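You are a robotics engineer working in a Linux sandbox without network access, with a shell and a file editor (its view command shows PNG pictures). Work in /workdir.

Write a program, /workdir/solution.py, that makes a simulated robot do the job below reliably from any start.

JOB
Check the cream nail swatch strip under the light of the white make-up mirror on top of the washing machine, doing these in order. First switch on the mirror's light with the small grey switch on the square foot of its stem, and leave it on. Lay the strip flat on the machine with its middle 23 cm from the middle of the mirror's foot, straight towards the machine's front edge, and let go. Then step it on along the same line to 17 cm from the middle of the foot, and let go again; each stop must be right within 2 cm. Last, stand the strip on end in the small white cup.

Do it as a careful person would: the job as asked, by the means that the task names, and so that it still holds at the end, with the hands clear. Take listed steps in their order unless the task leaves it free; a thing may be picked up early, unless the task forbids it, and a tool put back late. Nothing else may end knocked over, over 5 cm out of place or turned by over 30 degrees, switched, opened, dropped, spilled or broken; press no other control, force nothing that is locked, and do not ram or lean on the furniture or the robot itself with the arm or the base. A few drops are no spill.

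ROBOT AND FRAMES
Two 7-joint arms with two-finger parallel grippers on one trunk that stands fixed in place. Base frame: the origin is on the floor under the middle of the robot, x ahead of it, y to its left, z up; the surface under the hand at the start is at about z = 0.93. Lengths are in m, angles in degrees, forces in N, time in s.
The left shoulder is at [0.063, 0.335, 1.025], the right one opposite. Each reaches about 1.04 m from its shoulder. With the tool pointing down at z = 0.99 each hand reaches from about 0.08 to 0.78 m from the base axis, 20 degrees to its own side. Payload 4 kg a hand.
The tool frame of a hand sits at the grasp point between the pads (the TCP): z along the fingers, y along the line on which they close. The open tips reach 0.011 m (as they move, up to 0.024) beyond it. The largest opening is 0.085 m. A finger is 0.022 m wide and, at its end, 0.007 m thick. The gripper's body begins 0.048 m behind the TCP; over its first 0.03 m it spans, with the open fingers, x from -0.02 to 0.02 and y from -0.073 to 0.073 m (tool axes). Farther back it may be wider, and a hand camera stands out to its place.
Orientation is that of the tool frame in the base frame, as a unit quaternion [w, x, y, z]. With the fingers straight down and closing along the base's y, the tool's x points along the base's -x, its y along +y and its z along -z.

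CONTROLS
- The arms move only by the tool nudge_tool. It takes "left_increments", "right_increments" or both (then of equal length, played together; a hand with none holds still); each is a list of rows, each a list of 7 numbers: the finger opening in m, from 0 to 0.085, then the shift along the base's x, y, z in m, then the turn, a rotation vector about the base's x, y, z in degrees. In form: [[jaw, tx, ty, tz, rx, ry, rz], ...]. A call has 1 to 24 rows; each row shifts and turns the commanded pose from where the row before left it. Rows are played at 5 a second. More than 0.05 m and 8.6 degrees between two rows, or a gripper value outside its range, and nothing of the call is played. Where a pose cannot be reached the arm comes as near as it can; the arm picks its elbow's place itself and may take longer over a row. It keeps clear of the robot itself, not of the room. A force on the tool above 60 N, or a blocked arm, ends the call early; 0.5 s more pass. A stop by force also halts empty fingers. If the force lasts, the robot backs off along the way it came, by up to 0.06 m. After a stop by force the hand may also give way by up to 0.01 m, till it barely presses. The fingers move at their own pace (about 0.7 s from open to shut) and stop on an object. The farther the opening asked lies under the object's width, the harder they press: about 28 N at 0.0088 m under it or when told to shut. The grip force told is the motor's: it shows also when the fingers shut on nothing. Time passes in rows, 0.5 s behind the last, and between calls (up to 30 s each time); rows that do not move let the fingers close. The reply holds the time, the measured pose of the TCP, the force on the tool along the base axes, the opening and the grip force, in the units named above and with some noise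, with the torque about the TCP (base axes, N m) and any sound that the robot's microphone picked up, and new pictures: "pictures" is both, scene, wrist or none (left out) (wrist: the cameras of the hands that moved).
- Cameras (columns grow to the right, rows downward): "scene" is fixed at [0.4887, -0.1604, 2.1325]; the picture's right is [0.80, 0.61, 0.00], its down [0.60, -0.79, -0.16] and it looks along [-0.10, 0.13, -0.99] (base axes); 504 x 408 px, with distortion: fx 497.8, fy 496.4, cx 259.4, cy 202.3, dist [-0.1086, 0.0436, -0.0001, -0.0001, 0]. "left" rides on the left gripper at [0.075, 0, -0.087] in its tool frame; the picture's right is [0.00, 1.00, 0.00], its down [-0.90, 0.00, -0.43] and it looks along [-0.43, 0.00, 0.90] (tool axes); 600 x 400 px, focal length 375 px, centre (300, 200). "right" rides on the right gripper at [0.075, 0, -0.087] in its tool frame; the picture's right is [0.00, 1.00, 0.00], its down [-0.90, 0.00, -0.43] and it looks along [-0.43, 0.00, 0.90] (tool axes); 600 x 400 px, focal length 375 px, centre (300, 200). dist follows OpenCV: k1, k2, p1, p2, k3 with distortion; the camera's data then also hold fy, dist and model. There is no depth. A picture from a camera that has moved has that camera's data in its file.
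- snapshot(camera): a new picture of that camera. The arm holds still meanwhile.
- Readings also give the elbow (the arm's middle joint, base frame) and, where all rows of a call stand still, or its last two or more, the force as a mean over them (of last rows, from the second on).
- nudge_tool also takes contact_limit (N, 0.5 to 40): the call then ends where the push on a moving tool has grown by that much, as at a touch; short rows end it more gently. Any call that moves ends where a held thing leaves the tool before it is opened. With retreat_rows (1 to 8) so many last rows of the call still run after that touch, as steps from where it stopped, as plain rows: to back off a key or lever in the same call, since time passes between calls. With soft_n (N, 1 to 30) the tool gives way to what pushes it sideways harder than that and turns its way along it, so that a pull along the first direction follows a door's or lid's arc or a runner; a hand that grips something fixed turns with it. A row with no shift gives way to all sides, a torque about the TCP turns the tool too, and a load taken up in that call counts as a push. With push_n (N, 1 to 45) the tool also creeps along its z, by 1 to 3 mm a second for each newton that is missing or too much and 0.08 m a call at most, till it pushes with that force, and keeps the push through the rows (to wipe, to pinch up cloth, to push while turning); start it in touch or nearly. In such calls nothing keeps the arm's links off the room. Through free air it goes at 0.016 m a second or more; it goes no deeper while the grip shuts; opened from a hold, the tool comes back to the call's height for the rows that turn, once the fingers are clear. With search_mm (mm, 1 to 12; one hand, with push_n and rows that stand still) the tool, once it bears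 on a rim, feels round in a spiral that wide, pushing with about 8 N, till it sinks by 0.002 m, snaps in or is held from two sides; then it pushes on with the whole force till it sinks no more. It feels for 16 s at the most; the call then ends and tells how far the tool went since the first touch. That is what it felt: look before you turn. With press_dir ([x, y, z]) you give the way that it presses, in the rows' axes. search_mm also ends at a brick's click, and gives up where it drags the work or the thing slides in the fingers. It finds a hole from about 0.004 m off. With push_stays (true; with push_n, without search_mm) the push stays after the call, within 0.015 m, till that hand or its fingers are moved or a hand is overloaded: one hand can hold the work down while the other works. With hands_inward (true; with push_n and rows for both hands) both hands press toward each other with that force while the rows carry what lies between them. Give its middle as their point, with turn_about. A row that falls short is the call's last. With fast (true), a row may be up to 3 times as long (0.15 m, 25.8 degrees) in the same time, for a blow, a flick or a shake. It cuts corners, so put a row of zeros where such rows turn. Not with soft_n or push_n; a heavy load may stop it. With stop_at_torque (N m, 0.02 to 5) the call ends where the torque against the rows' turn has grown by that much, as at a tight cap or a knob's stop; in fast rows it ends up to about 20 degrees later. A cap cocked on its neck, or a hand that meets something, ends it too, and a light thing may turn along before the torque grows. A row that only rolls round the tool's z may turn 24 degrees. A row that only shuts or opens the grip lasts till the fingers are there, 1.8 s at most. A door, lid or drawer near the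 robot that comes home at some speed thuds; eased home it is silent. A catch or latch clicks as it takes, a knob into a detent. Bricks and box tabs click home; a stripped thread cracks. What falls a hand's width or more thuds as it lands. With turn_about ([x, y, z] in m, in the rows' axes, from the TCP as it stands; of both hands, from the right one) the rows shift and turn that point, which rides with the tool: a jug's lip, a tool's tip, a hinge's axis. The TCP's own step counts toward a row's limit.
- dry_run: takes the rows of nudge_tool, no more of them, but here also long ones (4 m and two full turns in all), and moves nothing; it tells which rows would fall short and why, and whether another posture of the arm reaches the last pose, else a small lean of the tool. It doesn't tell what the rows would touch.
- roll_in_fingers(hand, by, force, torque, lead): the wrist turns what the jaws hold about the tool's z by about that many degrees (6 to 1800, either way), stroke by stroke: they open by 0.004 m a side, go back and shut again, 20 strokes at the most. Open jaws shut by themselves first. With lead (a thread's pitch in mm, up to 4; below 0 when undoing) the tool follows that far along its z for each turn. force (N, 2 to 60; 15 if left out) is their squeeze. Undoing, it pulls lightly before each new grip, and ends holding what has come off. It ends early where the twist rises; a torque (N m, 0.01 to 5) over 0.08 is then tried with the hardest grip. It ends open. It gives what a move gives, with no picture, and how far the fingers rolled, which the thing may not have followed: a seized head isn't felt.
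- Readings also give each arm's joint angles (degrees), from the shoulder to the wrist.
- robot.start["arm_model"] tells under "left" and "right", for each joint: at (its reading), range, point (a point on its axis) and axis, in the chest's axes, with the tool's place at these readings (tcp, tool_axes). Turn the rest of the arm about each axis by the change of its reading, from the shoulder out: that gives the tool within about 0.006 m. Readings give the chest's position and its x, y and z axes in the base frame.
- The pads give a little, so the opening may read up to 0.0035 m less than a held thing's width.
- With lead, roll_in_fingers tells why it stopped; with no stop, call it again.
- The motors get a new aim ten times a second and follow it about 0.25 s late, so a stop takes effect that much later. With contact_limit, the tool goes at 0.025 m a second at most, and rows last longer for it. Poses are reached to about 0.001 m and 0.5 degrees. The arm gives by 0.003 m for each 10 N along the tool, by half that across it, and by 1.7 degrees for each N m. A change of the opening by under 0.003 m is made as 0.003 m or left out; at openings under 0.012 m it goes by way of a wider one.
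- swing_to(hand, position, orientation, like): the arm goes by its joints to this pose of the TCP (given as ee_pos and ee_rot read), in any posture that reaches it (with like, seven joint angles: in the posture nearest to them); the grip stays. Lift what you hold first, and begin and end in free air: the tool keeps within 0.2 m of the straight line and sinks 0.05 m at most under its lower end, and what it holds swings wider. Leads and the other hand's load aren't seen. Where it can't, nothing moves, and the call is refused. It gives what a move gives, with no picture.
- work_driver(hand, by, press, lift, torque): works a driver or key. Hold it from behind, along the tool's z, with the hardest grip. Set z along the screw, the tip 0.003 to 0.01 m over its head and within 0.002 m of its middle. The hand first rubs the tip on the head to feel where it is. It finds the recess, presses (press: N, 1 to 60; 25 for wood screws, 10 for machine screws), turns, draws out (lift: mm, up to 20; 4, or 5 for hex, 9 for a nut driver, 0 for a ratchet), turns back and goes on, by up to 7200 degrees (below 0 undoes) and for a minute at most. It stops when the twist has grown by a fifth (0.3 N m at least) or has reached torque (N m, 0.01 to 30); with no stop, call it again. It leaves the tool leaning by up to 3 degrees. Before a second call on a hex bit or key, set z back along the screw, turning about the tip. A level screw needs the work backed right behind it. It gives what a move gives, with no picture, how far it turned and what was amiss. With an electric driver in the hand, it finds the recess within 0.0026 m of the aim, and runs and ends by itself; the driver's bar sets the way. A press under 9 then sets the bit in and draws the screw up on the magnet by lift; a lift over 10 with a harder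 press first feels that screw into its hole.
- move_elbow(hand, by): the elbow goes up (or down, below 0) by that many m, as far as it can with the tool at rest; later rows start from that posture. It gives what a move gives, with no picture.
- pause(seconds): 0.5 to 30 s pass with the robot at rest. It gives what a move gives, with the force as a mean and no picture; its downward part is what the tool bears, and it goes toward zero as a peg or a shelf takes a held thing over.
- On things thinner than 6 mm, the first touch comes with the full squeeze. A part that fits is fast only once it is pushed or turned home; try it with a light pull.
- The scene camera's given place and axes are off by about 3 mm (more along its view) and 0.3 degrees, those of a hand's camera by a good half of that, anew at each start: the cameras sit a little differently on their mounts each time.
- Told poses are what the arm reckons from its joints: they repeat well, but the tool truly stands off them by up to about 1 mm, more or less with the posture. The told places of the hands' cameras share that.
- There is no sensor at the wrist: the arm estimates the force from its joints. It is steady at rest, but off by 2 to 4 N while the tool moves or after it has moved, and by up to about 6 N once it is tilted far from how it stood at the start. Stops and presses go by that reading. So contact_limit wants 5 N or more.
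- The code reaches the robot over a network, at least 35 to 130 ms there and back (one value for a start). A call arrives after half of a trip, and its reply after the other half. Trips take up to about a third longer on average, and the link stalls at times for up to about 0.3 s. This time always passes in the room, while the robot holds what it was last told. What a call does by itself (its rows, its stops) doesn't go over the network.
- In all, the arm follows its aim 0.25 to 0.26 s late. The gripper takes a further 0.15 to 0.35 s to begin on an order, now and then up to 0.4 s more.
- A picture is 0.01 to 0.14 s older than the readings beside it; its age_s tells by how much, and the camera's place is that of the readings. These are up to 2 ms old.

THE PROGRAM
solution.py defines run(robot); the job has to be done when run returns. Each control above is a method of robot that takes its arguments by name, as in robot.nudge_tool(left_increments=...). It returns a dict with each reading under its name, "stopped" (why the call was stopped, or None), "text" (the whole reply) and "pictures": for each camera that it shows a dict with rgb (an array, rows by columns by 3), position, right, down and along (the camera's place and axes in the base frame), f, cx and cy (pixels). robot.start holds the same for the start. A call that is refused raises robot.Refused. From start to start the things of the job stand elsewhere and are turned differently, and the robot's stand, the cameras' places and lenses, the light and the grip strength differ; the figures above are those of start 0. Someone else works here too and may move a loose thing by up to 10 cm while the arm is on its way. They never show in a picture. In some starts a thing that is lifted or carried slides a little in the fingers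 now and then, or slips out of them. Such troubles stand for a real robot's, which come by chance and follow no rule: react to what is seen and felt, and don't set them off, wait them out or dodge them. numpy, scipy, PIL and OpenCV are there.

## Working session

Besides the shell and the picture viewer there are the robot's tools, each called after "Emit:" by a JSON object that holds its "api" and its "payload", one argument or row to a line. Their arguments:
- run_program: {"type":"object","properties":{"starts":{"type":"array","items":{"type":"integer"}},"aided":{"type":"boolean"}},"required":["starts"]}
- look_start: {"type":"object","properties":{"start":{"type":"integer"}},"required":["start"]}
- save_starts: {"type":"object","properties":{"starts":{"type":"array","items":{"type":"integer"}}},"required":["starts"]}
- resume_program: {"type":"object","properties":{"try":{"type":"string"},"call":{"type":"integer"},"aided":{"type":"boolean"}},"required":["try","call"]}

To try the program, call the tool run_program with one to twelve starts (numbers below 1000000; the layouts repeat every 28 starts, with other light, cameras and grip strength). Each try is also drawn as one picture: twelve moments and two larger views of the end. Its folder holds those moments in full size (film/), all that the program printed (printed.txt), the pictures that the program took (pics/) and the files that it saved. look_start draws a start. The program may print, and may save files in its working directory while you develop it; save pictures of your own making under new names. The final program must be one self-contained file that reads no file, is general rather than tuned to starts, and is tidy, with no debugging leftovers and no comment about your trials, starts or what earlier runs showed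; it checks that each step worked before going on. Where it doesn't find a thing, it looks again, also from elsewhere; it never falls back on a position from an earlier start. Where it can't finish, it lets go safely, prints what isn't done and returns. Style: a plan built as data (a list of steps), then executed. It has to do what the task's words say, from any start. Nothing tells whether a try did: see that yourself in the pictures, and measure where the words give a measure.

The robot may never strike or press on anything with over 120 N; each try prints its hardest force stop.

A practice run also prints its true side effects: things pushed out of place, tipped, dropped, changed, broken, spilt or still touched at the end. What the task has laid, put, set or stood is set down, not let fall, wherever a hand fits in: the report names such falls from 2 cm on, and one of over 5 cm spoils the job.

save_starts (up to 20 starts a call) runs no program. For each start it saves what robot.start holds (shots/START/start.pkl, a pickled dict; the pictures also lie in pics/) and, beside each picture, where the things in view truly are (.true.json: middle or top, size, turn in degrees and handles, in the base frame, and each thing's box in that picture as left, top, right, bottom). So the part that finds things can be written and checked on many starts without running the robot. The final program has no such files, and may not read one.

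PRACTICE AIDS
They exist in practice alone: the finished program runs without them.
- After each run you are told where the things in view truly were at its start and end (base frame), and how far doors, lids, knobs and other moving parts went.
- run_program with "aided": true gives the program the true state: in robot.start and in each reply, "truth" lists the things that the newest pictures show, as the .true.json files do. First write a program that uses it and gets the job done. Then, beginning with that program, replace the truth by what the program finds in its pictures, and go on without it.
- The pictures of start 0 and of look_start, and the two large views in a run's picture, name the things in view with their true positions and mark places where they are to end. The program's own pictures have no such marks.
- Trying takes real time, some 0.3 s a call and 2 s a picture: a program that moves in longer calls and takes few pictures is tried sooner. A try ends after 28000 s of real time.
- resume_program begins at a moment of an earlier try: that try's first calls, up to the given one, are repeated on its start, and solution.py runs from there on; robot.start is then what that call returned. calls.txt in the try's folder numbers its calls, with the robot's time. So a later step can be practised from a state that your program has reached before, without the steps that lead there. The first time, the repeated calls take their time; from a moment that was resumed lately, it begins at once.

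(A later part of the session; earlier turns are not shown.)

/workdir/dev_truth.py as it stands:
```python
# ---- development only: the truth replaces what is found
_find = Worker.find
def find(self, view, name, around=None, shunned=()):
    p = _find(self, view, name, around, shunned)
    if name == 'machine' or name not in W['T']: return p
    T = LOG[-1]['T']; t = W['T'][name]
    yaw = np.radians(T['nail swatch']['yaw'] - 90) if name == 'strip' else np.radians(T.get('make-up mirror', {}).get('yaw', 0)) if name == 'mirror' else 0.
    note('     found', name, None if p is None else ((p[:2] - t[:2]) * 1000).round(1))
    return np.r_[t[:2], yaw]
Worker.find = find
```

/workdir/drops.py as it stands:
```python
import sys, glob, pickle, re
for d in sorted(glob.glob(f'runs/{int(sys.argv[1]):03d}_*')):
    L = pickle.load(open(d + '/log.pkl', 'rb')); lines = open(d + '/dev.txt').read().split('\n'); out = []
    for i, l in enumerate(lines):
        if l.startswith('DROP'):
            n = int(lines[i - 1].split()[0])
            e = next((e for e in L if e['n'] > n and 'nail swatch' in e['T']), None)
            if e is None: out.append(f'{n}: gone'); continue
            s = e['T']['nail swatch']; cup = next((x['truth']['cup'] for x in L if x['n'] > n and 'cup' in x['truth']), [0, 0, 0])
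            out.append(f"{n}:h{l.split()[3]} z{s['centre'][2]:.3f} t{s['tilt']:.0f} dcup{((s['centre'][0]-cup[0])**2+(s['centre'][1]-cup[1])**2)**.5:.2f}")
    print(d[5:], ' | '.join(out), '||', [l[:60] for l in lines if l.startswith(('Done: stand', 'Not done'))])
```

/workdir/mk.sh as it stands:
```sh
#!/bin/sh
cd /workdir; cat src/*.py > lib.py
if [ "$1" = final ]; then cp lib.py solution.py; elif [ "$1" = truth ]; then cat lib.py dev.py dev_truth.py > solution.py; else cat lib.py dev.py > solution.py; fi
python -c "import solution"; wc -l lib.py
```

Emit:
{"api": "run_program", "payload": {
  "starts": [0,2,4,6,8,10,12,14],
  "aided": true
}}

```text
start 0: the program ran to its end; ended at 305 s after 124 calls; force stops 0; side effects: none; picture: runs/029_start0/film.png
truly, at the start (base frame, m): mirror light switch middle [0.7, -0.114, 0.958], turned to -0.0 degrees (shut 0.0, open 24.0); nail swatch middle [0.368, -0.072, 0.937], turned 90.0 degrees; washer top top [0.625, -0.025, 0.93], turned -90.0 degrees; rinsing cup middle [0.507, 0.134, 0.968], turned 37.0 degrees; make-up mirror head middle [0.663, -0.055, 1.13], turned to 0.0 degrees (shut 0.0, open 60.0); washer soap drawer middle [0.377, 0.191, 0.85], slid to 0.0 (shut 0.0, open 0.2); washer power button middle [0.294, -0.205, 0.84], slid to -0.0 (shut 0.0, open 0.002); gel polish pot middle [0.57, -0.283, 0.939], turned 0.0 degrees; washer program dial middle [0.286, -0.02, 0.856], turned to -0.0 degrees (shut 0.0, open 315.0); make-up mirror lid middle [0.633, -0.117, 0.956], turned to -0.0 degrees (shut 0.0, open 92.0); washer start button middle [0.294, -0.31, 0.84], slid to -0.0 (shut 0.0, open 0.002); make-up mirror middle [0.663, -0.081, 1.03], turned 0.0 degrees
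truly, at the end (base frame, m): mirror light switch middle [0.7, -0.112, 0.958], turned to 24.0 degrees (shut 0.0, open 24.0); nail swatch middle [0.508, 0.134, 0.989], turned -70.0 degrees; rinsing cup middle [0.507, 0.134, 0.968], turned 37.0 degrees; lint screen middle [0.45, -0.54, 0.954], turned 0.0 degrees; dryer water tank middle [0.368, -0.482, 0.848], slid to 0.0 (shut 0.0, open 0.2); gel polish pot middle [0.57, -0.283, 0.939], turned 0.0 degrees; washer soap drawer middle [0.377, 0.191, 0.85], slid to 0.0 (shut 0.0, open 0.2); water heater dial middle [0.435, 0.748, 0.96], turned to 90.0 degrees (shut 0.0, open 180.0); dryer program dial middle [0.286, -0.695, 0.856], turned to -0.0 degrees (shut 0.0, open 315.0)
truly, parts that move: mirror light switch turns from 0 (shut) to 24 (open) degrees: -0 at the start, -0 to 24 on the way, 24 at the end; make-up mirror head turns from 0 (shut) to 60 (open) degrees: 0 at the start, 0 to 0 on the way, 0 at the end; washer soap drawer slides from 0 (shut) to 200 (open) mm: 0 at the start, 0 to 0 on the way, 0 at the end; washer power button slides from 0 (shut) to 2 (open) mm: -0 at the start, -0 to -0 on the way, -0 at the end; washer program dial turns from 0 (shut) to 315 (open) degrees: -0 at the start, -0 to -0 on the way, -0 at the end; make-up mirror lid turns from 0 (shut) to 92 (open) degrees: -0 at the start, -0 to -0 on the way, -0 at the end; washer start button slides from 0 (shut) to 2 (open) mm: -0 at the start, -0 to -0 on the way, -0 at the end; water heater dial turns from 0 (shut) to 180 (open) degrees: 90 at the start, 90 to 90 on the way, 90 at the end

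start 2: the program ran to its end; ended at 338 s after 137 calls; force stops 0; side effects: none; picture: runs/029_start2/film.png
truly, at the start (base frame, m): mirror light switch middle [0.716, 0.011, 0.958], turned to -0.0 degrees (shut 0.0, open 24.0); nail swatch middle [0.587, -0.238, 0.937], turned 90.0 degrees; washer top top [0.625, -0.075, 0.93], turned -90.0 degrees; rinsing cup middle [0.341, 0.082, 0.968], turned -164.0 degrees; make-up mirror head middle [0.679, 0.07, 1.13], turned to 0.0 degrees (shut 0.0, open 60.0); washer program dial middle [0.286, -0.07, 0.856], turned to -0.0 degrees (shut 0.0, open 315.0); washer power button middle [0.294, -0.255, 0.84], slid to -0.0 (shut 0.0, open 0.002); gel polish pot middle [0.532, -0.36, 0.939], turned 0.0 degrees; washer soap drawer middle [0.377, 0.141, 0.85], slid to 0.0 (shut 0.0, open 0.2); washer start button middle [0.294, -0.36, 0.84], slid to -0.0 (shut 0.0, open 0.002); make-up mirror lid middle [0.649, 0.008, 0.956], turned to -0.0 degrees (shut 0.0, open 92.0); make-up mirror middle [0.679, 0.044, 1.03], turned 0.0 degrees
truly, at the end (base frame, m): mirror light switch middle [0.716, 0.013, 0.958], turned to 24.0 degrees (shut 0.0, open 24.0); nail swatch middle [0.343, 0.082, 0.989], turned -170.0 degrees; washer top top [0.625, -0.075, 0.93], turned -90.0 degrees; rinsing cup middle [0.341, 0.082, 0.968], turned -164.0 degrees; gel polish pot middle [0.532, -0.36, 0.939], turned 0.0 degrees; lint screen middle [0.45, -0.59, 0.954], turned 0.0 degrees; dryer water tank middle [0.368, -0.532, 0.848], slid to 0.0 (shut 0.0, open 0.2); water heater dial middle [0.435, 0.698, 0.96], turned to 90.0 degrees (shut 0.0, open 180.0); washer soap drawer middle [0.377, 0.141, 0.85], slid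 to 0.0 (shut 0.0, open 0.2); dryer program dial middle [0.286, -0.745, 0.856], turned to -0.0 degrees (shut 0.0, open 315.0)
truly, parts that move: mirror light switch turns from 0 (shut) to 24 (open) degrees: -0 at the start, -0 to 24 on the way, 24 at the end; make-up mirror head turns from 0 (shut) to 60 (open) degrees: 0 at the start, 0 to 0 on the way, 0 at the end; washer program dial turns from 0 (shut) to 315 (open) degrees: -0 at the start, -0 to -0 on the way, -0 at the end; washer power button slides from 0 (shut) to 2 (open) mm: -0 at the start, -0 to -0 on the way, -0 at the end; washer soap drawer slides from 0 (shut) to 200 (open) mm: 0 at the start, 0 to 0 on the way, 0 at the end; washer start button slides from 0 (shut) to 2 (open) mm: -0 at the start, -0 to -0 on the way, -0 at the end; make-up mirror lid turns from 0 (shut) to 92 (open) degrees: -0 at the start, -0 to -0 on the way, -0 at the end; water heater dial turns from 0 (shut) to 180 (open) degrees: 90 at the start, 90 to 90 on the way, 90 at the end

start 4: the program ran to its end; ended at 396 s after 159 calls; force stops 0; side effects: none; picture: runs/029_start4/film.png
truly, at the start (base frame, m): mirror light switch middle [0.904, -0.075, 0.958], turned to -0.0 degrees (shut 0.0, open 24.0); nail swatch middle [0.779, -0.194, 0.937], turned 90.0 degrees; washer top top [0.675, -0.025, 0.93], turned -90.0 degrees; rinsing cup middle [0.834, 0.167, 0.968], turned -16.0 degrees; washer program dial middle [0.336, -0.02, 0.856], turned to -0.0 degrees (shut 0.0, open 315.0); washer soap drawer middle [0.427, 0.191, 0.85], slid to 0.0 (shut 0.0, open 0.2); washer power button middle [0.344, -0.205, 0.84], slid to -0.0 (shut 0.0, open 0.002); washer start button middle [0.344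, -0.31, 0.84], slid to -0.0 (shut 0.0, open 0.002)
truly, at the end (base frame, m): mirror light switch middle [0.904, -0.073, 0.958], turned to 24.0 degrees (shut 0.0, open 24.0); nail swatch middle [0.834, 0.163, 0.989], turned -150.0 degrees; washer top top [0.675, -0.025, 0.93], turned -90.0 degrees; rinsing cup middle [0.834, 0.167, 0.968], turned -16.0 degrees; lint screen middle [0.5, -0.54, 0.954], turned 0.0 degrees; dryer water tank middle [0.418, -0.482, 0.848], slid to 0.0 (shut 0.0, open 0.2); washer soap drawer middle [0.427, 0.191, 0.85], slid to 0.0 (shut 0.0, open 0.2); dryer program dial middle [0.336, -0.695, 0.856], turned to -0.0 degrees (shut 0.0, open 315.0); water heater dial middle [0.485, 0.748, 0.96], turned to 90.0 degrees (shut 0.0, open 180.0)
truly, parts that move: mirror light switch turns from 0 (shut) to 24 (open) degrees: -0 at the start, -0 to 24 on the way, 24 at the end; washer program dial turns from 0 (shut) to 315 (open) degrees: -0 at the start, -0 to -0 on the way, -0 at the end; washer soap drawer slides from 0 (shut) to 200 (open) mm: 0 at the start, 0 to 0 on the way, 0 at the end; washer power button slides from 0 (shut) to 2 (open) mm: -0 at the start, -0 to -0 on the way, -0 at the end; washer start button slides from 0 (shut) to 2 (open) mm: -0 at the start, -0 to -0 on the way, -0 at the end; water heater dial turns from 0 (shut) to 180 (open) degrees: 90 at the start, 90 to 90 on the way, 90 at the end; dryer water tank slides from 0 (shut) to 200 (open) mm: 0 at the start, 0 to 0 on the way, 0 at the end; make-up mirror lid turns from 0 (shut) to 92 (open) degrees: -0 at the start, -0 to -0 on the way, -0 at the end

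start 6: the program ran to its end; ended at 285 s after 121 calls; force stops 0; side effects: none; picture: runs/029_start6/film.png
truly, at the start (base frame, m): mirror light switch middle [0.682, -0.107, 0.958], turned to -0.0 degrees (shut 0.0, open 24.0); nail swatch middle [0.408, -0.264, 0.937], turned 90.0 degrees; washer top top [0.675, -0.025, 0.93], turned -90.0 degrees; rinsing cup middle [0.448, 0.135, 0.968], turned 113.0 degrees; make-up mirror head middle [0.645, -0.048, 1.13], turned to 0.0 degrees (shut 0.0, open 60.0); washer power button middle [0.344, -0.205, 0.84], slid to -0.0 (shut 0.0, open 0.002); washer program dial middle [0.336, -0.02, 0.856], turned to -0.0 degrees (shut 0.0, open 315.0); washer soap drawer middle [0.427, 0.191, 0.85], slid to 0.0 (shut 0.0, open 0.2); make-up mirror lid middle [0.615, -0.11, 0.956], turned to -0.0 degrees (shut 0.0, open 92.0); washer start button middle [0.344, -0.31, 0.84], slid to -0.0 (shut 0.0, open 0.002); make-up mirror middle [0.645, -0.074, 1.03], turned 0.0 degrees
truly, at the end (base frame, m): mirror light switch middle [0.682, -0.105, 0.958], turned to 24.0 degrees (shut 0.0, open 24.0); nail swatch middle [0.448, 0.128, 0.989], turned 11.0 degrees; washer top top [0.675, -0.025, 0.93], turned -90.0 degrees; rinsing cup middle [0.448, 0.135, 0.968], turned 113.0 degrees; lint screen middle [0.5, -0.54, 0.954], turned 0.0 degrees; dryer water tank middle [0.418, -0.482, 0.848], slid to 0.0 (shut 0.0, open 0.2); washer soap drawer middle [0.427, 0.191, 0.85], slid to 0.0 (shut 0.0, open 0.2); dryer program dial middle [0.336, -0.695, 0.856], turned to -0.0 degrees (shut 0.0, open 315.0); gel polish pot middle [0.687, -0.31, 0.939], turned 0.0 degrees
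truly, parts that move: mirror light switch turns from 0 (shut) to 24 (open) degrees: -0 at the start, -0 to 24 on the way, 24 at the end; make-up mirror head turns from 0 (shut) to 60 (open) degrees: 0 at the start, 0 to 0 on the way, 0 at the end; washer power button slides from 0 (shut) to 2 (open) mm: -0 at the start, -0 to -0 on the way, -0 at the end; washer program dial turns from 0 (shut) to 315 (open) degrees: -0 at the start, -0 to -0 on the way, -0 at the end; washer soap drawer slides from 0 (shut) to 200 (open) mm: 0 at the start, 0 to 0 on the way, 0 at the end; make-up mirror lid turns from 0 (shut) to 92 (open) degrees: -0 at the start, -0 to -0 on the way, -0 at the end; washer start button slides from 0 (shut) to 2 (open) mm: -0 at the start, -0 to -0 on the way, -0 at the end; dryer water tank slides from 0 (shut) to 200 (open) mm: 0 at the start, 0 to 0 on the way, 0 at the end

start 8: the program ran to its end; ended at 328 s after 134 calls; force stops 0; side effects: none; picture: runs/029_start8/film.png
truly, at the start (base frame, m): mirror light switch middle [0.919, -0.045, 0.958], turned to -0.0 degrees (shut 0.0, open 24.0); nail swatch middle [0.439, 0.079, 0.937], turned 90.0 degrees; washer top top [0.675, 0.025, 0.93], turned -90.0 degrees; rinsing cup middle [0.584, 0.1, 0.968], turned 178.0 degrees; washer program dial middle [0.336, 0.03, 0.856], turned to -0.0 degrees (shut 0.0, open 315.0); washer soap drawer middle [0.427, 0.241, 0.85], slid to 0.0 (shut 0.0, open 0.2); washer power button middle [0.344, -0.155, 0.84], slid to -0.0 (shut 0.0, open 0.002); washer start button middle [0.344, -0.26, 0.84], slid to -0.0 (shut 0.0, open 0.002); gel polish pot middle [0.663, -0.26, 0.939], turned 0.0 degrees
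truly, at the end (base frame, m): mirror light switch middle [0.919, -0.043, 0.958], turned to 24.0 degrees (shut 0.0, open 24.0); nail swatch middle [0.59, 0.099, 0.989], turned 109.0 degrees; washer top top [0.675, 0.025, 0.93], turned -90.0 degrees; rinsing cup middle [0.584, 0.1, 0.968], turned 178.0 degrees; lint screen middle [0.5, -0.49, 0.954], turned 0.0 degrees; dryer water tank middle [0.418, -0.432, 0.848], slid to 0.0 (shut 0.0, open 0.2); lint ball middle [0.47, -0.65, 0.935], turned 150.0 degrees; lint ball middle [0.44, -0.69, 0.935], turned 0.0 degrees; washer soap drawer middle [0.427, 0.241, 0.85], slid to 0.0 (shut 0.0, open 0.2); dryer program dial middle [0.336, -0.645, 0.856], turned to -0.0 degrees (shut 0.0, open 315.0); lint ball middle [0.57, -0.68, 0.935], turned 100.0 degrees; lint ball middle [0.5, -0.73, 0.935], turned 50.0 degrees; gel polish pot middle [0.663, -0.26, 0.939], turned 0.0 degrees
truly, parts that move: mirror light switch turns from 0 (shut) to 24 (open) degrees: -0 at the start, -0 to 24 on the way, 24 at the end; washer program dial turns from 0 (shut) to 315 (open) degrees: -0 at the start, -0 to -0 on the way, -0 at the end; washer soap drawer slides from 0 (shut) to 200 (open) mm: 0 at the start, 0 to 0 on the way, 0 at the end; washer power button slides from 0 (shut) to 2 (open) mm: -0 at the start, -0 to -0 on the way, -0 at the end; washer start button slides from 0 (shut) to 2 (open) mm: -0 at the start, -0 to -0 on the way, -0 at the end; dryer water tank slides from 0 (shut) to 200 (open) mm: 0 at the start, 0 to 0 on the way, 0 at the end; dryer program dial turns from 0 (shut) to 315 (open) degrees: -0 at the start, -0 to -0 on the way, -0 at the end; make-up mirror lid turns from 0 (shut) to 92 (open) degrees: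 -0 at the start, -0 to -0 on the way, -0 at the end

start 10: the program ran to its end; ended at 276 s after 120 calls; force stops 0; side effects: none; picture: runs/029_start10/film.png
truly, at the start (base frame, m): mirror light switch middle [0.891, -0.113, 0.958], turned to -0.0 degrees (shut 0.0, open 24.0); nail swatch middle [0.526, -0.194, 0.937], turned 90.0 degrees; washer top top [0.725, -0.025, 0.93], turned -90.0 degrees; rinsing cup middle [0.779, 0.148, 0.968], turned 166.0 degrees; washer power button middle [0.394, -0.205, 0.84], slid to -0.0 (shut 0.0, open 0.002); washer program dial middle [0.386, -0.02, 0.856], turned to -0.0 degrees (shut 0.0, open 315.0); washer start button middle [0.394, -0.31, 0.84], slid to -0.0 (shut 0.0, open 0.002); washer soap drawer middle [0.477, 0.191, 0.85], slid to 0.0 (shut 0.0, open 0.2)
truly, at the end (base frame, m): mirror light switch middle [0.891, -0.111, 0.958], turned to 24.0 degrees (shut 0.0, open 24.0); nail swatch middle [0.781, 0.151, 0.989], turned 109.0 degrees; washer top top [0.725, -0.025, 0.93], turned -90.0 degrees; rinsing cup middle [0.779, 0.148, 0.968], turned 166.0 degrees; lint screen middle [0.55, -0.54, 0.954], turned 0.0 degrees; washer start button middle [0.394, -0.31, 0.84], slid to -0.0 (shut 0.0, open 0.002); dryer water tank middle [0.468, -0.482, 0.848], slid to 0.0 (shut 0.0, open 0.2); washer power button middle [0.394, -0.205, 0.84], slid to -0.0 (shut 0.0, open 0.002); lint ball middle [0.52, -0.7, 0.935], turned 150.0 degrees; washer soap drawer middle [0.477, 0.191, 0.85], slid to 0.0 (shut 0.0, open 0.2); dryer program dial middle [0.386, -0.695, 0.856], turned to -0.0 degrees (shut 0.0, open 315.0); lint ball middle [0.49, -0.74, 0.935], turned 0.0 degrees
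truly, parts that move: mirror light switch turns from 0 (shut) to 24 (open) degrees: -0 at the start, -0 to 24 on the way, 24 at the end; washer power button slides from 0 (shut) to 2 (open) mm: -0 at the start, -0 to -0 on the way, -0 at the end; washer program dial turns from 0 (shut) to 315 (open) degrees: -0 at the start, -0 to -0 on the way, -0 at the end; washer start button slides from 0 (shut) to 2 (open) mm: -0 at the start, -0 to -0 on the way, -0 at the end; washer soap drawer slides from 0 (shut) to 200 (open) mm: 0 at the start, 0 to 0 on the way, 0 at the end; dryer water tank slides from 0 (shut) to 200 (open) mm: 0 at the start, 0 to 0 on the way, 0 at the end; dryer program dial turns from 0 (shut) to 315 (open) degrees: -0 at the start, -0 to -0 on the way, -0 at the end; make-up mirror lid turns from 0 (shut) to 92 (open) degrees: -0 at the start, -0 to -0 on the way, -0 at the end

start 12: the program ran to its end; ended at 315 s after 126 calls; force stops 0; side effects: none; picture: runs/029_start12/film.png
truly, at the start (base frame, m): mirror light switch middle [0.712, -0.001, 0.958], turned to -0.0 degrees (shut 0.0, open 24.0); nail swatch middle [0.52, -0.051, 0.937], turned 90.0 degrees; washer top top [0.625, -0.025, 0.93], turned -90.0 degrees; rinsing cup middle [0.461, 0.158, 0.968], turned 123.0 degrees; washer soap drawer middle [0.377, 0.191, 0.85], slid to 0.0 (shut 0.0, open 0.2); washer program dial middle [0.286, -0.02, 0.856], turned to -0.0 degrees (shut 0.0, open 315.0); make-up mirror head middle [0.675, 0.058, 1.13], turned to 0.0 degrees (shut 0.0, open 60.0); washer power button middle [0.294, -0.205, 0.84], slid to -0.0 (shut 0.0, open 0.002); make-up mirror lid middle [0.645, -0.004, 0.956], turned to -0.0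 degrees (shut 0.0, open 92.0); gel polish pot middle [0.611, -0.31, 0.939], turned 0.0 degrees; washer start button middle [0.294, -0.31, 0.84], slid to -0.0 (shut 0.0, open 0.002); make-up mirror middle [0.675, 0.032, 1.03], turned 0.0 degrees
truly, at the end (base frame, m): mirror light switch middle [0.712, 0.001, 0.958], turned to 24.0 degrees (shut 0.0, open 24.0); nail swatch middle [0.461, 0.161, 0.989], turned 90.0 degrees; washer top top [0.625, -0.025, 0.93], turned -90.0 degrees; rinsing cup middle [0.461, 0.158, 0.968], turned 123.0 degrees; lint screen middle [0.45, -0.54, 0.954], turned 0.0 degrees; dryer water tank middle [0.368, -0.482, 0.848], slid to 0.0 (shut 0.0, open 0.2); gel polish pot middle [0.611, -0.31, 0.939], turned 0.0 degrees; washer soap drawer middle [0.377, 0.191, 0.85], slid to 0.0 (shut 0.0, open 0.2); dryer program dial middle [0.286, -0.695, 0.856], turned to -0.0 degrees (shut 0.0, open 315.0)
truly, parts that move: mirror light switch turns from 0 (shut) to 24 (open) degrees: -0 at the start, -0 to 24 on the way, 24 at the end; washer soap drawer slides from 0 (shut) to 200 (open) mm: 0 at the start, 0 to 0 on the way, 0 at the end; washer program dial turns from 0 (shut) to 315 (open) degrees: -0 at the start, -0 to -0 on the way, -0 at the end; make-up mirror head turns from 0 (shut) to 60 (open) degrees: 0 at the start, 0 to 0 on the way, 0 at the end; washer power button slides from 0 (shut) to 2 (open) mm: -0 at the start, -0 to -0 on the way, -0 at the end; make-up mirror lid turns from 0 (shut) to 92 (open) degrees: -0 at the start, -0 to -0 on the way, -0 at the end; washer start button slides from 0 (shut) to 2 (open) mm: -0 at the start, -0 to -0 on the way, -0 at the end; dryer water tank slides from 0 (shut) to 200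 (open) mm: 0 at the start, 0 to 0 on the way, 0 at the end

start 14: the program ran to its end; ended at 259 s after 108 calls; force stops 0; side effects: none; picture: runs/029_start14/film.png
truly, at the start (base frame, m): mirror light switch middle [0.709, 0.011, 0.958], turned to -0.0 degrees (shut 0.0, open 24.0); nail swatch middle [0.544, -0.283, 0.937], turned 90.0 degrees; washer top top [0.675, -0.025, 0.93], turned -90.0 degrees; rinsing cup middle [0.564, 0.261, 0.968], turned 178.0 degrees; make-up mirror head middle [0.672, 0.07, 1.13], turned to 0.0 degrees (shut 0.0, open 60.0); washer program dial middle [0.336, -0.02, 0.856], turned to -0.0 degrees (shut 0.0, open 315.0); washer soap drawer middle [0.427, 0.191, 0.85], slid to 0.0 (shut 0.0, open 0.2); washer power button middle [0.344, -0.205, 0.84], slid to -0.0 (shut 0.0, open 0.002); gel polish pot middle [0.62, -0.215, 0.939], turned 0.0 degrees; make-up mirror lid middle [0.642, 0.008, 0.956], turned to -0.0 degrees (shut 0.0, open 92.0); washer start button middle [0.344, -0.31, 0.84], slid to -0.0 (shut 0.0, open 0.002); make-up mirror middle [0.672, 0.044, 1.03], turned 0.0 degrees
truly, at the end (base frame, m): mirror light switch middle [0.709, 0.012, 0.958], turned to 24.0 degrees (shut 0.0, open 24.0); nail swatch middle [0.563, 0.262, 0.989], turned -30.0 degrees; washer top top [0.675, -0.025, 0.93], turned -90.0 degrees; rinsing cup middle [0.564, 0.261, 0.968], turned 178.0 degrees; lint screen middle [0.5, -0.54, 0.954], turned 0.0 degrees; dryer water tank middle [0.418, -0.482, 0.848], slid to 0.0 (shut 0.0, open 0.2); washer soap drawer middle [0.427, 0.191, 0.85], slid to 0.0 (shut 0.0, open 0.2); dryer program dial middle [0.336, -0.695, 0.856], turned to -0.0 degrees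 (shut 0.0, open 315.0); gel polish pot middle [0.62, -0.215, 0.939], turned 0.0 degrees
truly, parts that move: mirror light switch turns from 0 (shut) to 24 (open) degrees: -0 at the start, -0 to 24 on the way, 24 at the end; make-up mirror head turns from 0 (shut) to 60 (open) degrees: 0 at the start, 0 to 0 on the way, 0 at the end; washer program dial turns from 0 (shut) to 315 (open) degrees: -0 at the start, -0 to -0 on the way, -0 at the end; washer soap drawer slides from 0 (shut) to 200 (open) mm: 0 at the start, 0 to 0 on the way, 0 at the end; washer power button slides from 0 (shut) to 2 (open) mm: -0 at the start, -0 to -0 on the way, -0 at the end; make-up mirror lid turns from 0 (shut) to 92 (open) degrees: -0 at the start, -0 to -0 on the way, -0 at the end; washer start button slides from 0 (shut) to 2 (open) mm: -0 at the start, -0 to -0 on the way, -0 at the end; dryer water tank slides from 0 (shut) to 200 (open) mm: 0 at the start, 0 to 0 on the way, 0 at the end
```

```bash
cd /workdir && cp final_v3.py solution.py && python drops.py 29; python brief.py 29 4 2 | cut -c1-1500
```

```text
029_start0 64:h0.107 z0.937 t0 dcup0.08 | 98:h0.111 z0.937 t178 dcup0.07 || ['Done: stand the strip on end in the cup']
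029_start10 76:h0.067 z0.937 t178 dcup0.26 | 93:h0.067 z0.937 t178 dcup0.22 || ['Done: stand the strip on end in the cup']
029_start12 64:h0.095 z0.937 t178 dcup0.07 | 99:h0.079 z0.937 t0 dcup0.12 || ['Done: stand the strip on end in the cup']
029_start14 64:h0.081 z0.937 t0 dcup0.21 | 81:h0.075 z0.937 t0 dcup0.20 || ['Done: stand the strip on end in the cup']
029_start2 68:h0.087 z0.937 t0 dcup0.16 | 110:h0.091 z0.937 t0 dcup0.14 || ['Done: stand the strip on end in the cup']
029_start4 73:h0.107 z0.937 t178 dcup0.19 | 90:h0.114 z0.945 t90 dcup0.17 || ['Done: stand the strip on end in the cup']
029_start6 68:h0.06 z0.937 t0 dcup0.19 | 90:h0.1 z0.937 t178 dcup0.12 || ['Done: stand the strip on end in the cup']
029_start8 66:h0.079 z0.937 t178 dcup0.12 | 108:h0.086 z0.937 t178 dcup0.10 || ['Done: stand the strip on end in the cup']
== runs/029_start2
3:Cright,1.0472,0.8727 5:mirror 0.2 e[ 3.1 -1.9] glow -0.36 9:low 0.027 13:mirror 0.4 e[ 2.9 -1.3] glow 0.09 DONE
 14:Cright,0.,0.2618,0.,0. 14:Cright,0.,0.2618,0.02,0.,0. 17:strip 0.2 e[ 0.5 -2.8] 30:strip 0.2 e[ 0.7 -3.2] DONE
 32:Cright,0.,0.,-0.02,0. 32:Cleft,-3.1416,0.,0.035,0.,-3.1416 37:strip 0.0 e[-2. -0.1] 50:strip 0.0 e[-2.1 0. ] DONE
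 52:Cright,0.,0.5236,-0.039,0.,2.0944,3.1416,-0.06 52:Cright,0.,0.5236,-0.039,0.,2.0944,3.1416,-0.06 57:strip 0.0 e[-0. -2.7] 64:Cright,2.0944,3.1416,-0.06 68:K WHILE TRYING TO STAND THE STRIP ON END IN THE CUP: DROPPED 72:CNone 72:Cleft,0.,0.2618,0.,0. 72:Cright,0.,0.6981,-0.039,0.,1.7453,3.1416,-0.06 72:Cleft,0.,0.2618,0.,0.,0. 72:Cleft,0.,0.2618,0.,0.,0. 74:strip 3.8 e[1.7 0.7] 87:strip -0.6 e[1.9 0.1] 87:Cright,0.,0.6981,-0.039,0.,1.7453,3.1416,-0.06 91:strip -0.2 e[ 0.2 -2.9] 94:LEFT('strip' 96:LEFT('strip' 96:Cright,0.,0.5236,-0.039,0.,1.7453,3.1416,-0.06 99:strip -0.2 e[ 0.2 -2.4] 106:Cright,1.7453,3.1416,-0.06 110:K WHILE TRYING TO STAND THE STRIP ON END IN THE CUP: DROPPED 114:Cright,3.1416,0.8378,-0.039,0.,1.7453,3.1416,0.06 114:Cright,3.1416,0.8378,-0.039,0.,1.7453,3.1416,0.06 116:strip -73.2 e[ 3.1 -1.2] 123:Cright,1.7453,3.1416,-0.06 126:cup 0.0 e[-0.8 -0.6] 130:low 0.006 137:incup True DONE
== runs/029_start4
3:Cright,1.0472,1.0472 5:mirror 0.1 e[ 2.4 -2.1] glow -0.38 9:low 0.0251 13:mirror 0.6 e[ 2.3 -1.8] glow 0.26 DONE
 14:Cright,0.,0.5236,0.,0. 14:Cright,0.,0.5236,0.,0.,0. 16:strip 0.0 e[ 0.3 -1.8] 19:LEFT('strip' 21:Cright,0.,0.5236,0.,0.,0. 24:strip 0.8 e[ 0.9 -0.9] 24:Cright,0.,0.5236,0.,0.,0. 26:strip 0.8 e[ 0.2 -1.4] 39:strip 0.0 e[ 1.1 -2. ] DONE
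 41:Cright,0.,0.5236,0.,0. 41:Cright,0.,0.5236,-0.02,0.,0. 43:strip 0.0 e[ 0.8 -1.8] 56:strip 0.0 e[ 0.3 -1.8] DONE
 58:Cleft,0.,0.8378,-0.039,0.,-0.6981,-3.1416,-0.06 58:Cleft,0.,0.8378,-0.039,0.,-0.6981,-3.1416,-0.06 62:strip 0.0 e[-5. -1.8] 69:Cleft,-0.6981,-3.1416,-0.06 73:K WHILE TRYING TO STAND THE STRIP ON END IN THE CUP: DROPPED 77:Cleft,0.,0.8378,-0.039,0.,-0.6981,-3.1416,-0.06 77:Cleft,0.,0.8378,-0.039,0.,-0.6981,-3.1416,-0.06 79:strip 28.8 e[-4.8 -3.8] 86:Cleft,-0.6981,-3.1416,-0.06 90:K WHILE TRYING TO STAND THE STRIP ON END IN THE CUP: DROPPED 94:CNone 94:CNone 94:Cleft,-0.5236,1.0472 94:Cleft,-0.5236,1.0472 96:strip 83.8 e[-4.8 0.8] 100:low 0.0171 105:strip 83.5 e[-4.7 -0.1] 105:CNone 105:Cleft,-0.5236,1.0472 105:Cleft,-0.5236,1.0472 107:strip 83.2 e[-3. -0.6] 117:strip 83.6 e[-3.2 0.2] 117:Cright,0.,0.7854,-0.02,0. 117:Cleft,0.,0.8378,-0.039,0.,0.3491,-3.1416,0.06 117:Cright,0.,0.7854,-0.035,0.,0.7854 117:Cright,0.,0.7854,-0.035,0.,0.7854 121:strip 83.8 e[ 1.6 -3.3] 134:strip 45.8 e[ 0.2 -2.4] 134:Cleft,0.,0.5236,-0.039,0.,-1.0472,-3.1416,-0.06 138:strip 45.6 e[-2.3 -2.8] 145:Cleft,-1.0472,-3.1416,-0.06 148:cup 0.0 e[ 1.4 -1.6] 152:low 0.0057 159:incup True DONE
```

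```bash
cd /workdir && awk '/^  9[4-9] |^  1[01][0-9] |^  12[01] /{p=1} /^  122 /{p=0} p' runs/029_start4/dev.txt | grep -v "has_left.*False" | cut -c1-250; echo; awk '/^  91 /{p=1} /^  101 /{p=0} p' runs/029_start2/dev.txt | grep -v "has_left.*False" | cut -c1-250
```

```text
  94 snap scene {'mirror': [0.867, -0.041], 'strip': [0.771, 0.006, 0.945], 'cup': [0.834, 0.167, 0.968]} (-10.0, 90)
  -> look 2.0s ('machine [ 0.352 -0.029] 0.0 | mirror [ 0.869 -0.043] 0.6 e[ 2.3 -1.8] | pot [ 0.814 -0.313] 0.0 | cup [0.835 0.164] 0.0 e[ 0.6 -2.9] | strip [0.773 0.003] 83.8 e[ 1.7 -3.3]', set())
  -> choose 0.8s None
  -> choose 1.9s None
  -> choose 1.3s ('left', array([[-0.5236,  1.0472]]))
  -> choose 1.3s ('left', array([[-0.5236,  1.0472]]))
  95 t223.2 nudge l [0.7032, 0.0438, 1.0424] q[-4, 33, -36, 101, -37, -11, 53] w0.0851 F[-0.1, -2.6, 1.1]  
  96 snap left {'mirror': [0.867, -0.041], 'strip': [0.771, 0.006, 0.945], 'cup': [0.834, 0.167, 0.968], 'pot': [0.811, -0.31, 0.939]} (-10.0, 90)
  -> inspect 0.5s strip [0.766 0.007] 83.8 e[-4.8  0.8]
  97 t225.9 nudge l [0.7031, 0.0435, 1.0424] q[-4, 33, -36, 101, -37, -11, 53] w0.0 F[0.1, -2.6, 1.1]  
  98 t230.3 nudge l [0.7526, 0.0152, 0.9962] q[1, 43, -33, 92, -37, -13, 56] w0.0 F[0.3, -1.7, 0.2]  
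  99 snap left {'mirror': [0.867, -0.041], 'strip': [0.771, 0.006, 0.945], 'cup': [0.834, 0.167, 0.968], 'pot': [0.811, -0.31, 0.939]} (-10.0, 90)
  100 t232.7 nudge l [0.7538, 0.0156, 0.9811] q[0, 45, -36, 93, -33, -17, 55] w0.0 F[-1.3, -2.3, 1.7]  stopped in row 9 (left hand): the force on the tool changed by as much as was asked; the commanded pose now li
  -> lower 0.0s 0.0171
  101 t236.0 nudge l [0.7119, 0.0153, 0.9518] q[-2, 46, -40, 102, -29, -26, 51] w0.0 F[1.1, -0.3, 2.1]  
  102 t237.3 nudge l [0.712, 0.0149, 0.9967] q[0, 40, -36, 100, -34, -19, 53] w0.0 F[-1.2, -0.8, 0.4]  
  103 t239.1 nudge l [0.6558, 0.048, 1.0438] q[-7, 29, -40, 109, -34, -16, 49] w0.0 F[0.0, -1.4, -0.3]  
  104 t241.1 nudge l [0.656, 0.0474, 1.0435] q[-7, 29, -40, 109, -34, -16, 49] w0.0851 F[-0.9, -0.1, 0.3]  
  105 snap left {'mirror': [0.867, -0.041], 'strip': [0.769, 0.006, 0.937], 'cup': [0.834, 0.167, 0.968], 'pot': [0.811, -0.31, 0.939]} (174.0, 0)
  -> inspect 0.5s strip [0.764 0.006] 83.5 e[-4.7 -0.1]
  -> choose 1.8s None
  -> choose 1.1s ('left', array([[-0.5236,  1.0472]]))
  -> choose 1.0s ('left', array([[-0.5236,  1.0472]]))
  106 t246.8 nudge l [0.6944, 0.0459, 1.0441] q[-4, 32, -36, 102, -34, -12, 51] w0.0851 F[-0.9, -0.3, 0.3]  
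  107 snap left {'mirror': [0.867, -0.041], 'strip': [0.769, 0.006, 0.937], 'cup': [0.834, 0.167, 0.968], 'pot': [0.811, -0.31, 0.939]} (174.0, 0)
  -> inspect 0.5s strip [0.766 0.005] 83.2 e[-3.  -0.6]
  108 t249.4 nudge l [0.6943, 0.0461, 1.0443] q[-4, 32, -36, 103, -34, -12, 51] w0.0 F[-0.7, -0.4, 0.4]  
  109 t253.4 nudge l [0.7529, 0.0132, 0.9968] q[2, 42, -32, 92, -36, -13, 55] w0.0 F[-0.5, -0.9, 0.9]  
  110 snap left {'mirror': [0.867, -0.041], 'strip': [0.769, 0.006, 0.937], 'cup': [0.834, 0.167, 0.968], 'pot': [0.811, -0.31, 0.939]} (174.0, 0)
  111 t256.3 nudge l [0.7526, 0.0132, 0.9642] q[0, 47, -36, 94, -31, -18, 53] w0.0 F[0.0, -1.1, 0.8]  
  -> lower 0.0s 0.0
  112 t259.7 nudge l [0.7146, 0.013, 0.9628] q[-1, 45, -39, 102, -28, -26, 50] w0.0 F[2.5, -2.3, 9.8]  
  113 t260.9 nudge l [0.7089, 0.0134, 0.9868] q[1, 40, -35, 100, -34, -18, 51] w0.0 F[-1.1, -1.6, -1.4]  
  114 t262.6 nudge l [0.7119, 0.0132, 0.9947] q[1, 40, -35, 100, -33, -18, 51] w0.0 F[-0.3, -2.2, -1.0]  
  115 t264.4 nudge l [0.6554, 0.0466, 1.0422] q[-6, 28, -39, 109, -33, -15, 47] w0.0 F[0.5, -1.9, -0.9]  
  116 t266.1 nudge l [0.6564, 0.0462, 1.0417] q[-6, 29, -39, 109, -33, -15, 48] w0.0851 F[0.5, -2.3, 0.4]  
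  117 snap left {'mirror': [0.867, -0.041], 'strip': [0.732, 0.006, 0.937], 'cup': [0.834, 0.167, 0.968], 'pot': [0.811, -0.31, 0.939]} (174.0, 0)
  -> inspect 0.5s strip [0.729 0.006] 83.6 e[-3.2  0.2]
  -> choose 1.6s ('right', array([[ 0.    ,  0.7854, -0.02  ,  0.    ]]))
  -> choose 4.5s ('left', array([[ 0.    ,  0.8378, -0.039 ,  0.    ,  0.3491, -3.1416,  0.06  ]]))
  -> choose 19.1s ('right', array([[ 0.    ,  0.7854, -0.035 ,  0.    ,  0.7854]]))
  -> choose 19.1s ('right', array([[ 0.    ,  0.7854, -0.035 ,  0.    ,  0.7854]]))
  118 t300.7 nudge l [0.3322, 0.4191, 1.1511] q[10, -16, 25, 101, 1, 80, 26] w0.0851 F[-2.2, 0.8, -0.9]  
  119 t302.4 swing l [0.3325, 0.4191, 1.1518] q[14, -17, 27, 101, 2, 80, 23] w0.0851 F[-1.5, 0.7, -0.5]  
  120 t306.1 nudge r [0.7175, -0.0905, 1.0503] q[8, 50, 16, 46, -58, 86, 92] w0.0851 F[-1.3, 1.7, -0.5]  
  121 snap right {'mirror': [0.867, -0.041], 'strip': [0.732, 0.006, 0.937], 'cup': [0.834, 0.167, 0.968], 'pot': [0.811, -0.31, 0.939]} (174.0, 0)
  -> inspect 0.6s strip [0.734 0.003] 83.8 e[ 1.6 -3.3]

  91 snap right {'mirror': [0.679, 0.045], 'strip': [0.491, -0.078, 0.937], 'cup': [0.341, 0.082, 0.968], 'pot': [0.532, -0.36, 0.939]} (90.0, 0)
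  -> inspect 0.4s strip [ 0.491 -0.081] -0.2 e[ 0.2 -2.9]
  92 t228.7 nudge r [0.3984, -0.0775, 1.0544] q[11, 6, -54, 116, 52, 54, -94] w0.0465 F[0.6, -1.2, 4.4]  
  93 t232.6 nudge r [0.4444, -0.0809, 0.9869] q[15, 17, -47, 120, 70, 49, -108] w0.0465 F[-0.4, 1.0, 2.0]  
  94 snap right {'mirror': [0.679, 0.045], 'strip': [0.435, -0.118, 0.937], 'cup': [0.341, 0.082, 0.968], 'pot': [0.532, -0.36, 0.939]} (90.0, 0)
  -> has_left 0.4s ('strip', True)
  95 t234.3 nudge r [0.3959, -0.0805, 1.0547] q[12, 4, -52, 117, 52, 53, -93] w0.0465 F[-0.2, -0.3, 2.9]  
  96 snap scene {'mirror': [0.679, 0.045], 'strip': [0.435, -0.118, 0.937], 'cup': [0.341, 0.082, 0.968], 'pot': [0.532, -0.36, 0.939]} (90.0, 0)
  -> has_left 0.4s ('strip', True)
  -> look 2.6s ('machine [ 0.302 -0.077] -0.3 | mirror [0.682 0.044] 0.4 e[ 2.9 -1.3] | pot [ 0.537 -0.364] 0.0 e[ 4.9 -3.8] | cup [0.345 0.079] 0.0 e[ 3.6 -3.3] | strip [ 0.438 -0.121] 0.2 e[ 3.1 -3.5]', set())
  -> choose 4.8s ('right', array([[ 0.    ,  0.5236, -0.039 ,  0.    ,  1.7453,  3.1416, -0.06  ]]))
  97 t242.9 nudge r [0.3584, -0.1219, 1.0628] q[10, -6, -40, 116, 24, 51, -62] w0.0465 F[-1.1, 0.8, 2.5]  
  98 t244.5 nudge r [0.3587, -0.1219, 1.0628] q[10, -6, -40, 116, 24, 51, -62] w0.0853 F[-1.2, 0.5, 2.4]  
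  99 snap right {'mirror': [0.679, 0.045], 'strip': [0.435, -0.118, 0.937], 'cup': [0.341, 0.082, 0.968], 'pot': [0.532, -0.36, 0.939]} (90.0, 0)
  -> inspect 0.5s strip [ 0.435 -0.12 ] -0.2 e[ 0.2 -2.4]
  100 t246.7 nudge r [0.3587, -0.1219, 1.0628] q[10, -6, -40, 116, 24, 51, -62] w0.0465 F[-1.3, 0.4, 2.5]  
```

```bash
cd /workdir && ./mk.sh final && cp solution.py final_v4.py && rm -rf src_v4 && cp -r src src_v4 && md5sum solution.py && awk 'length>106' solution.py | wc -l && grep -n -i -E "truth|pickle|open\(|debug|trial|start [0-9]|layout" solution.py; python -m pyflakes solution.py 2>&1 | head; ls runs | grep -c -E "start112[0-9][0-9]$"; cat stops.py
```

```text
1251 lib.py
ea75a145f96323b627cd3ba112633884  solution.py
0
python3.13: No module named pyflakes
0
"""stops.py RUN start:x:y ...  (x, y: true switch middle at the end) -> where the strip lay in the program's hand pictures"""
import sys, glob, json, os, numpy as np, cv2
from lib import *
run = sys.argv[1]
for arg in sys.argv[2:]:
    s, x, y = arg.split(':'); sw = np.array([float(x), float(y)])
    goals = {d: sw + [-0.037 - d / 100, 0.028] for d in (23, 17)}
    d = f'runs/{int(run):03d}_start{s}'; out = []
    files = sorted(glob.glob(d + '/pics/*.png'))
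    for k, f in enumerate(files):
        # the look after letting go is the hand picture that comes right before a scene picture
        if 'scene' in f or k < 3 or k + 1 >= len(files) or 'scene' not in files[k + 1]: continue
        p = json.load(open(f[:-3] + 'json')); p['rgb'] = cv2.imread(f)[..., ::-1]
        v = View(p); g = (goals[23] + goals[17]) / 2
        if v.eye[2] > 1.25: continue
        ss = sightings(v, SHAPES['strip'], square(g, 0.06))
        if ss:
            pl = max(ss, key=lambda s: s.fit + s.weakest / 2).place; dd = min(goals, key=lambda d: apart(goals[d], pl))
            out.append(f"{os.path.basename(f)[:5]} {dd}cm off {1000 * apart(goals[dd], pl):.0f}mm")
    print(s, ' | '.join(out))
```

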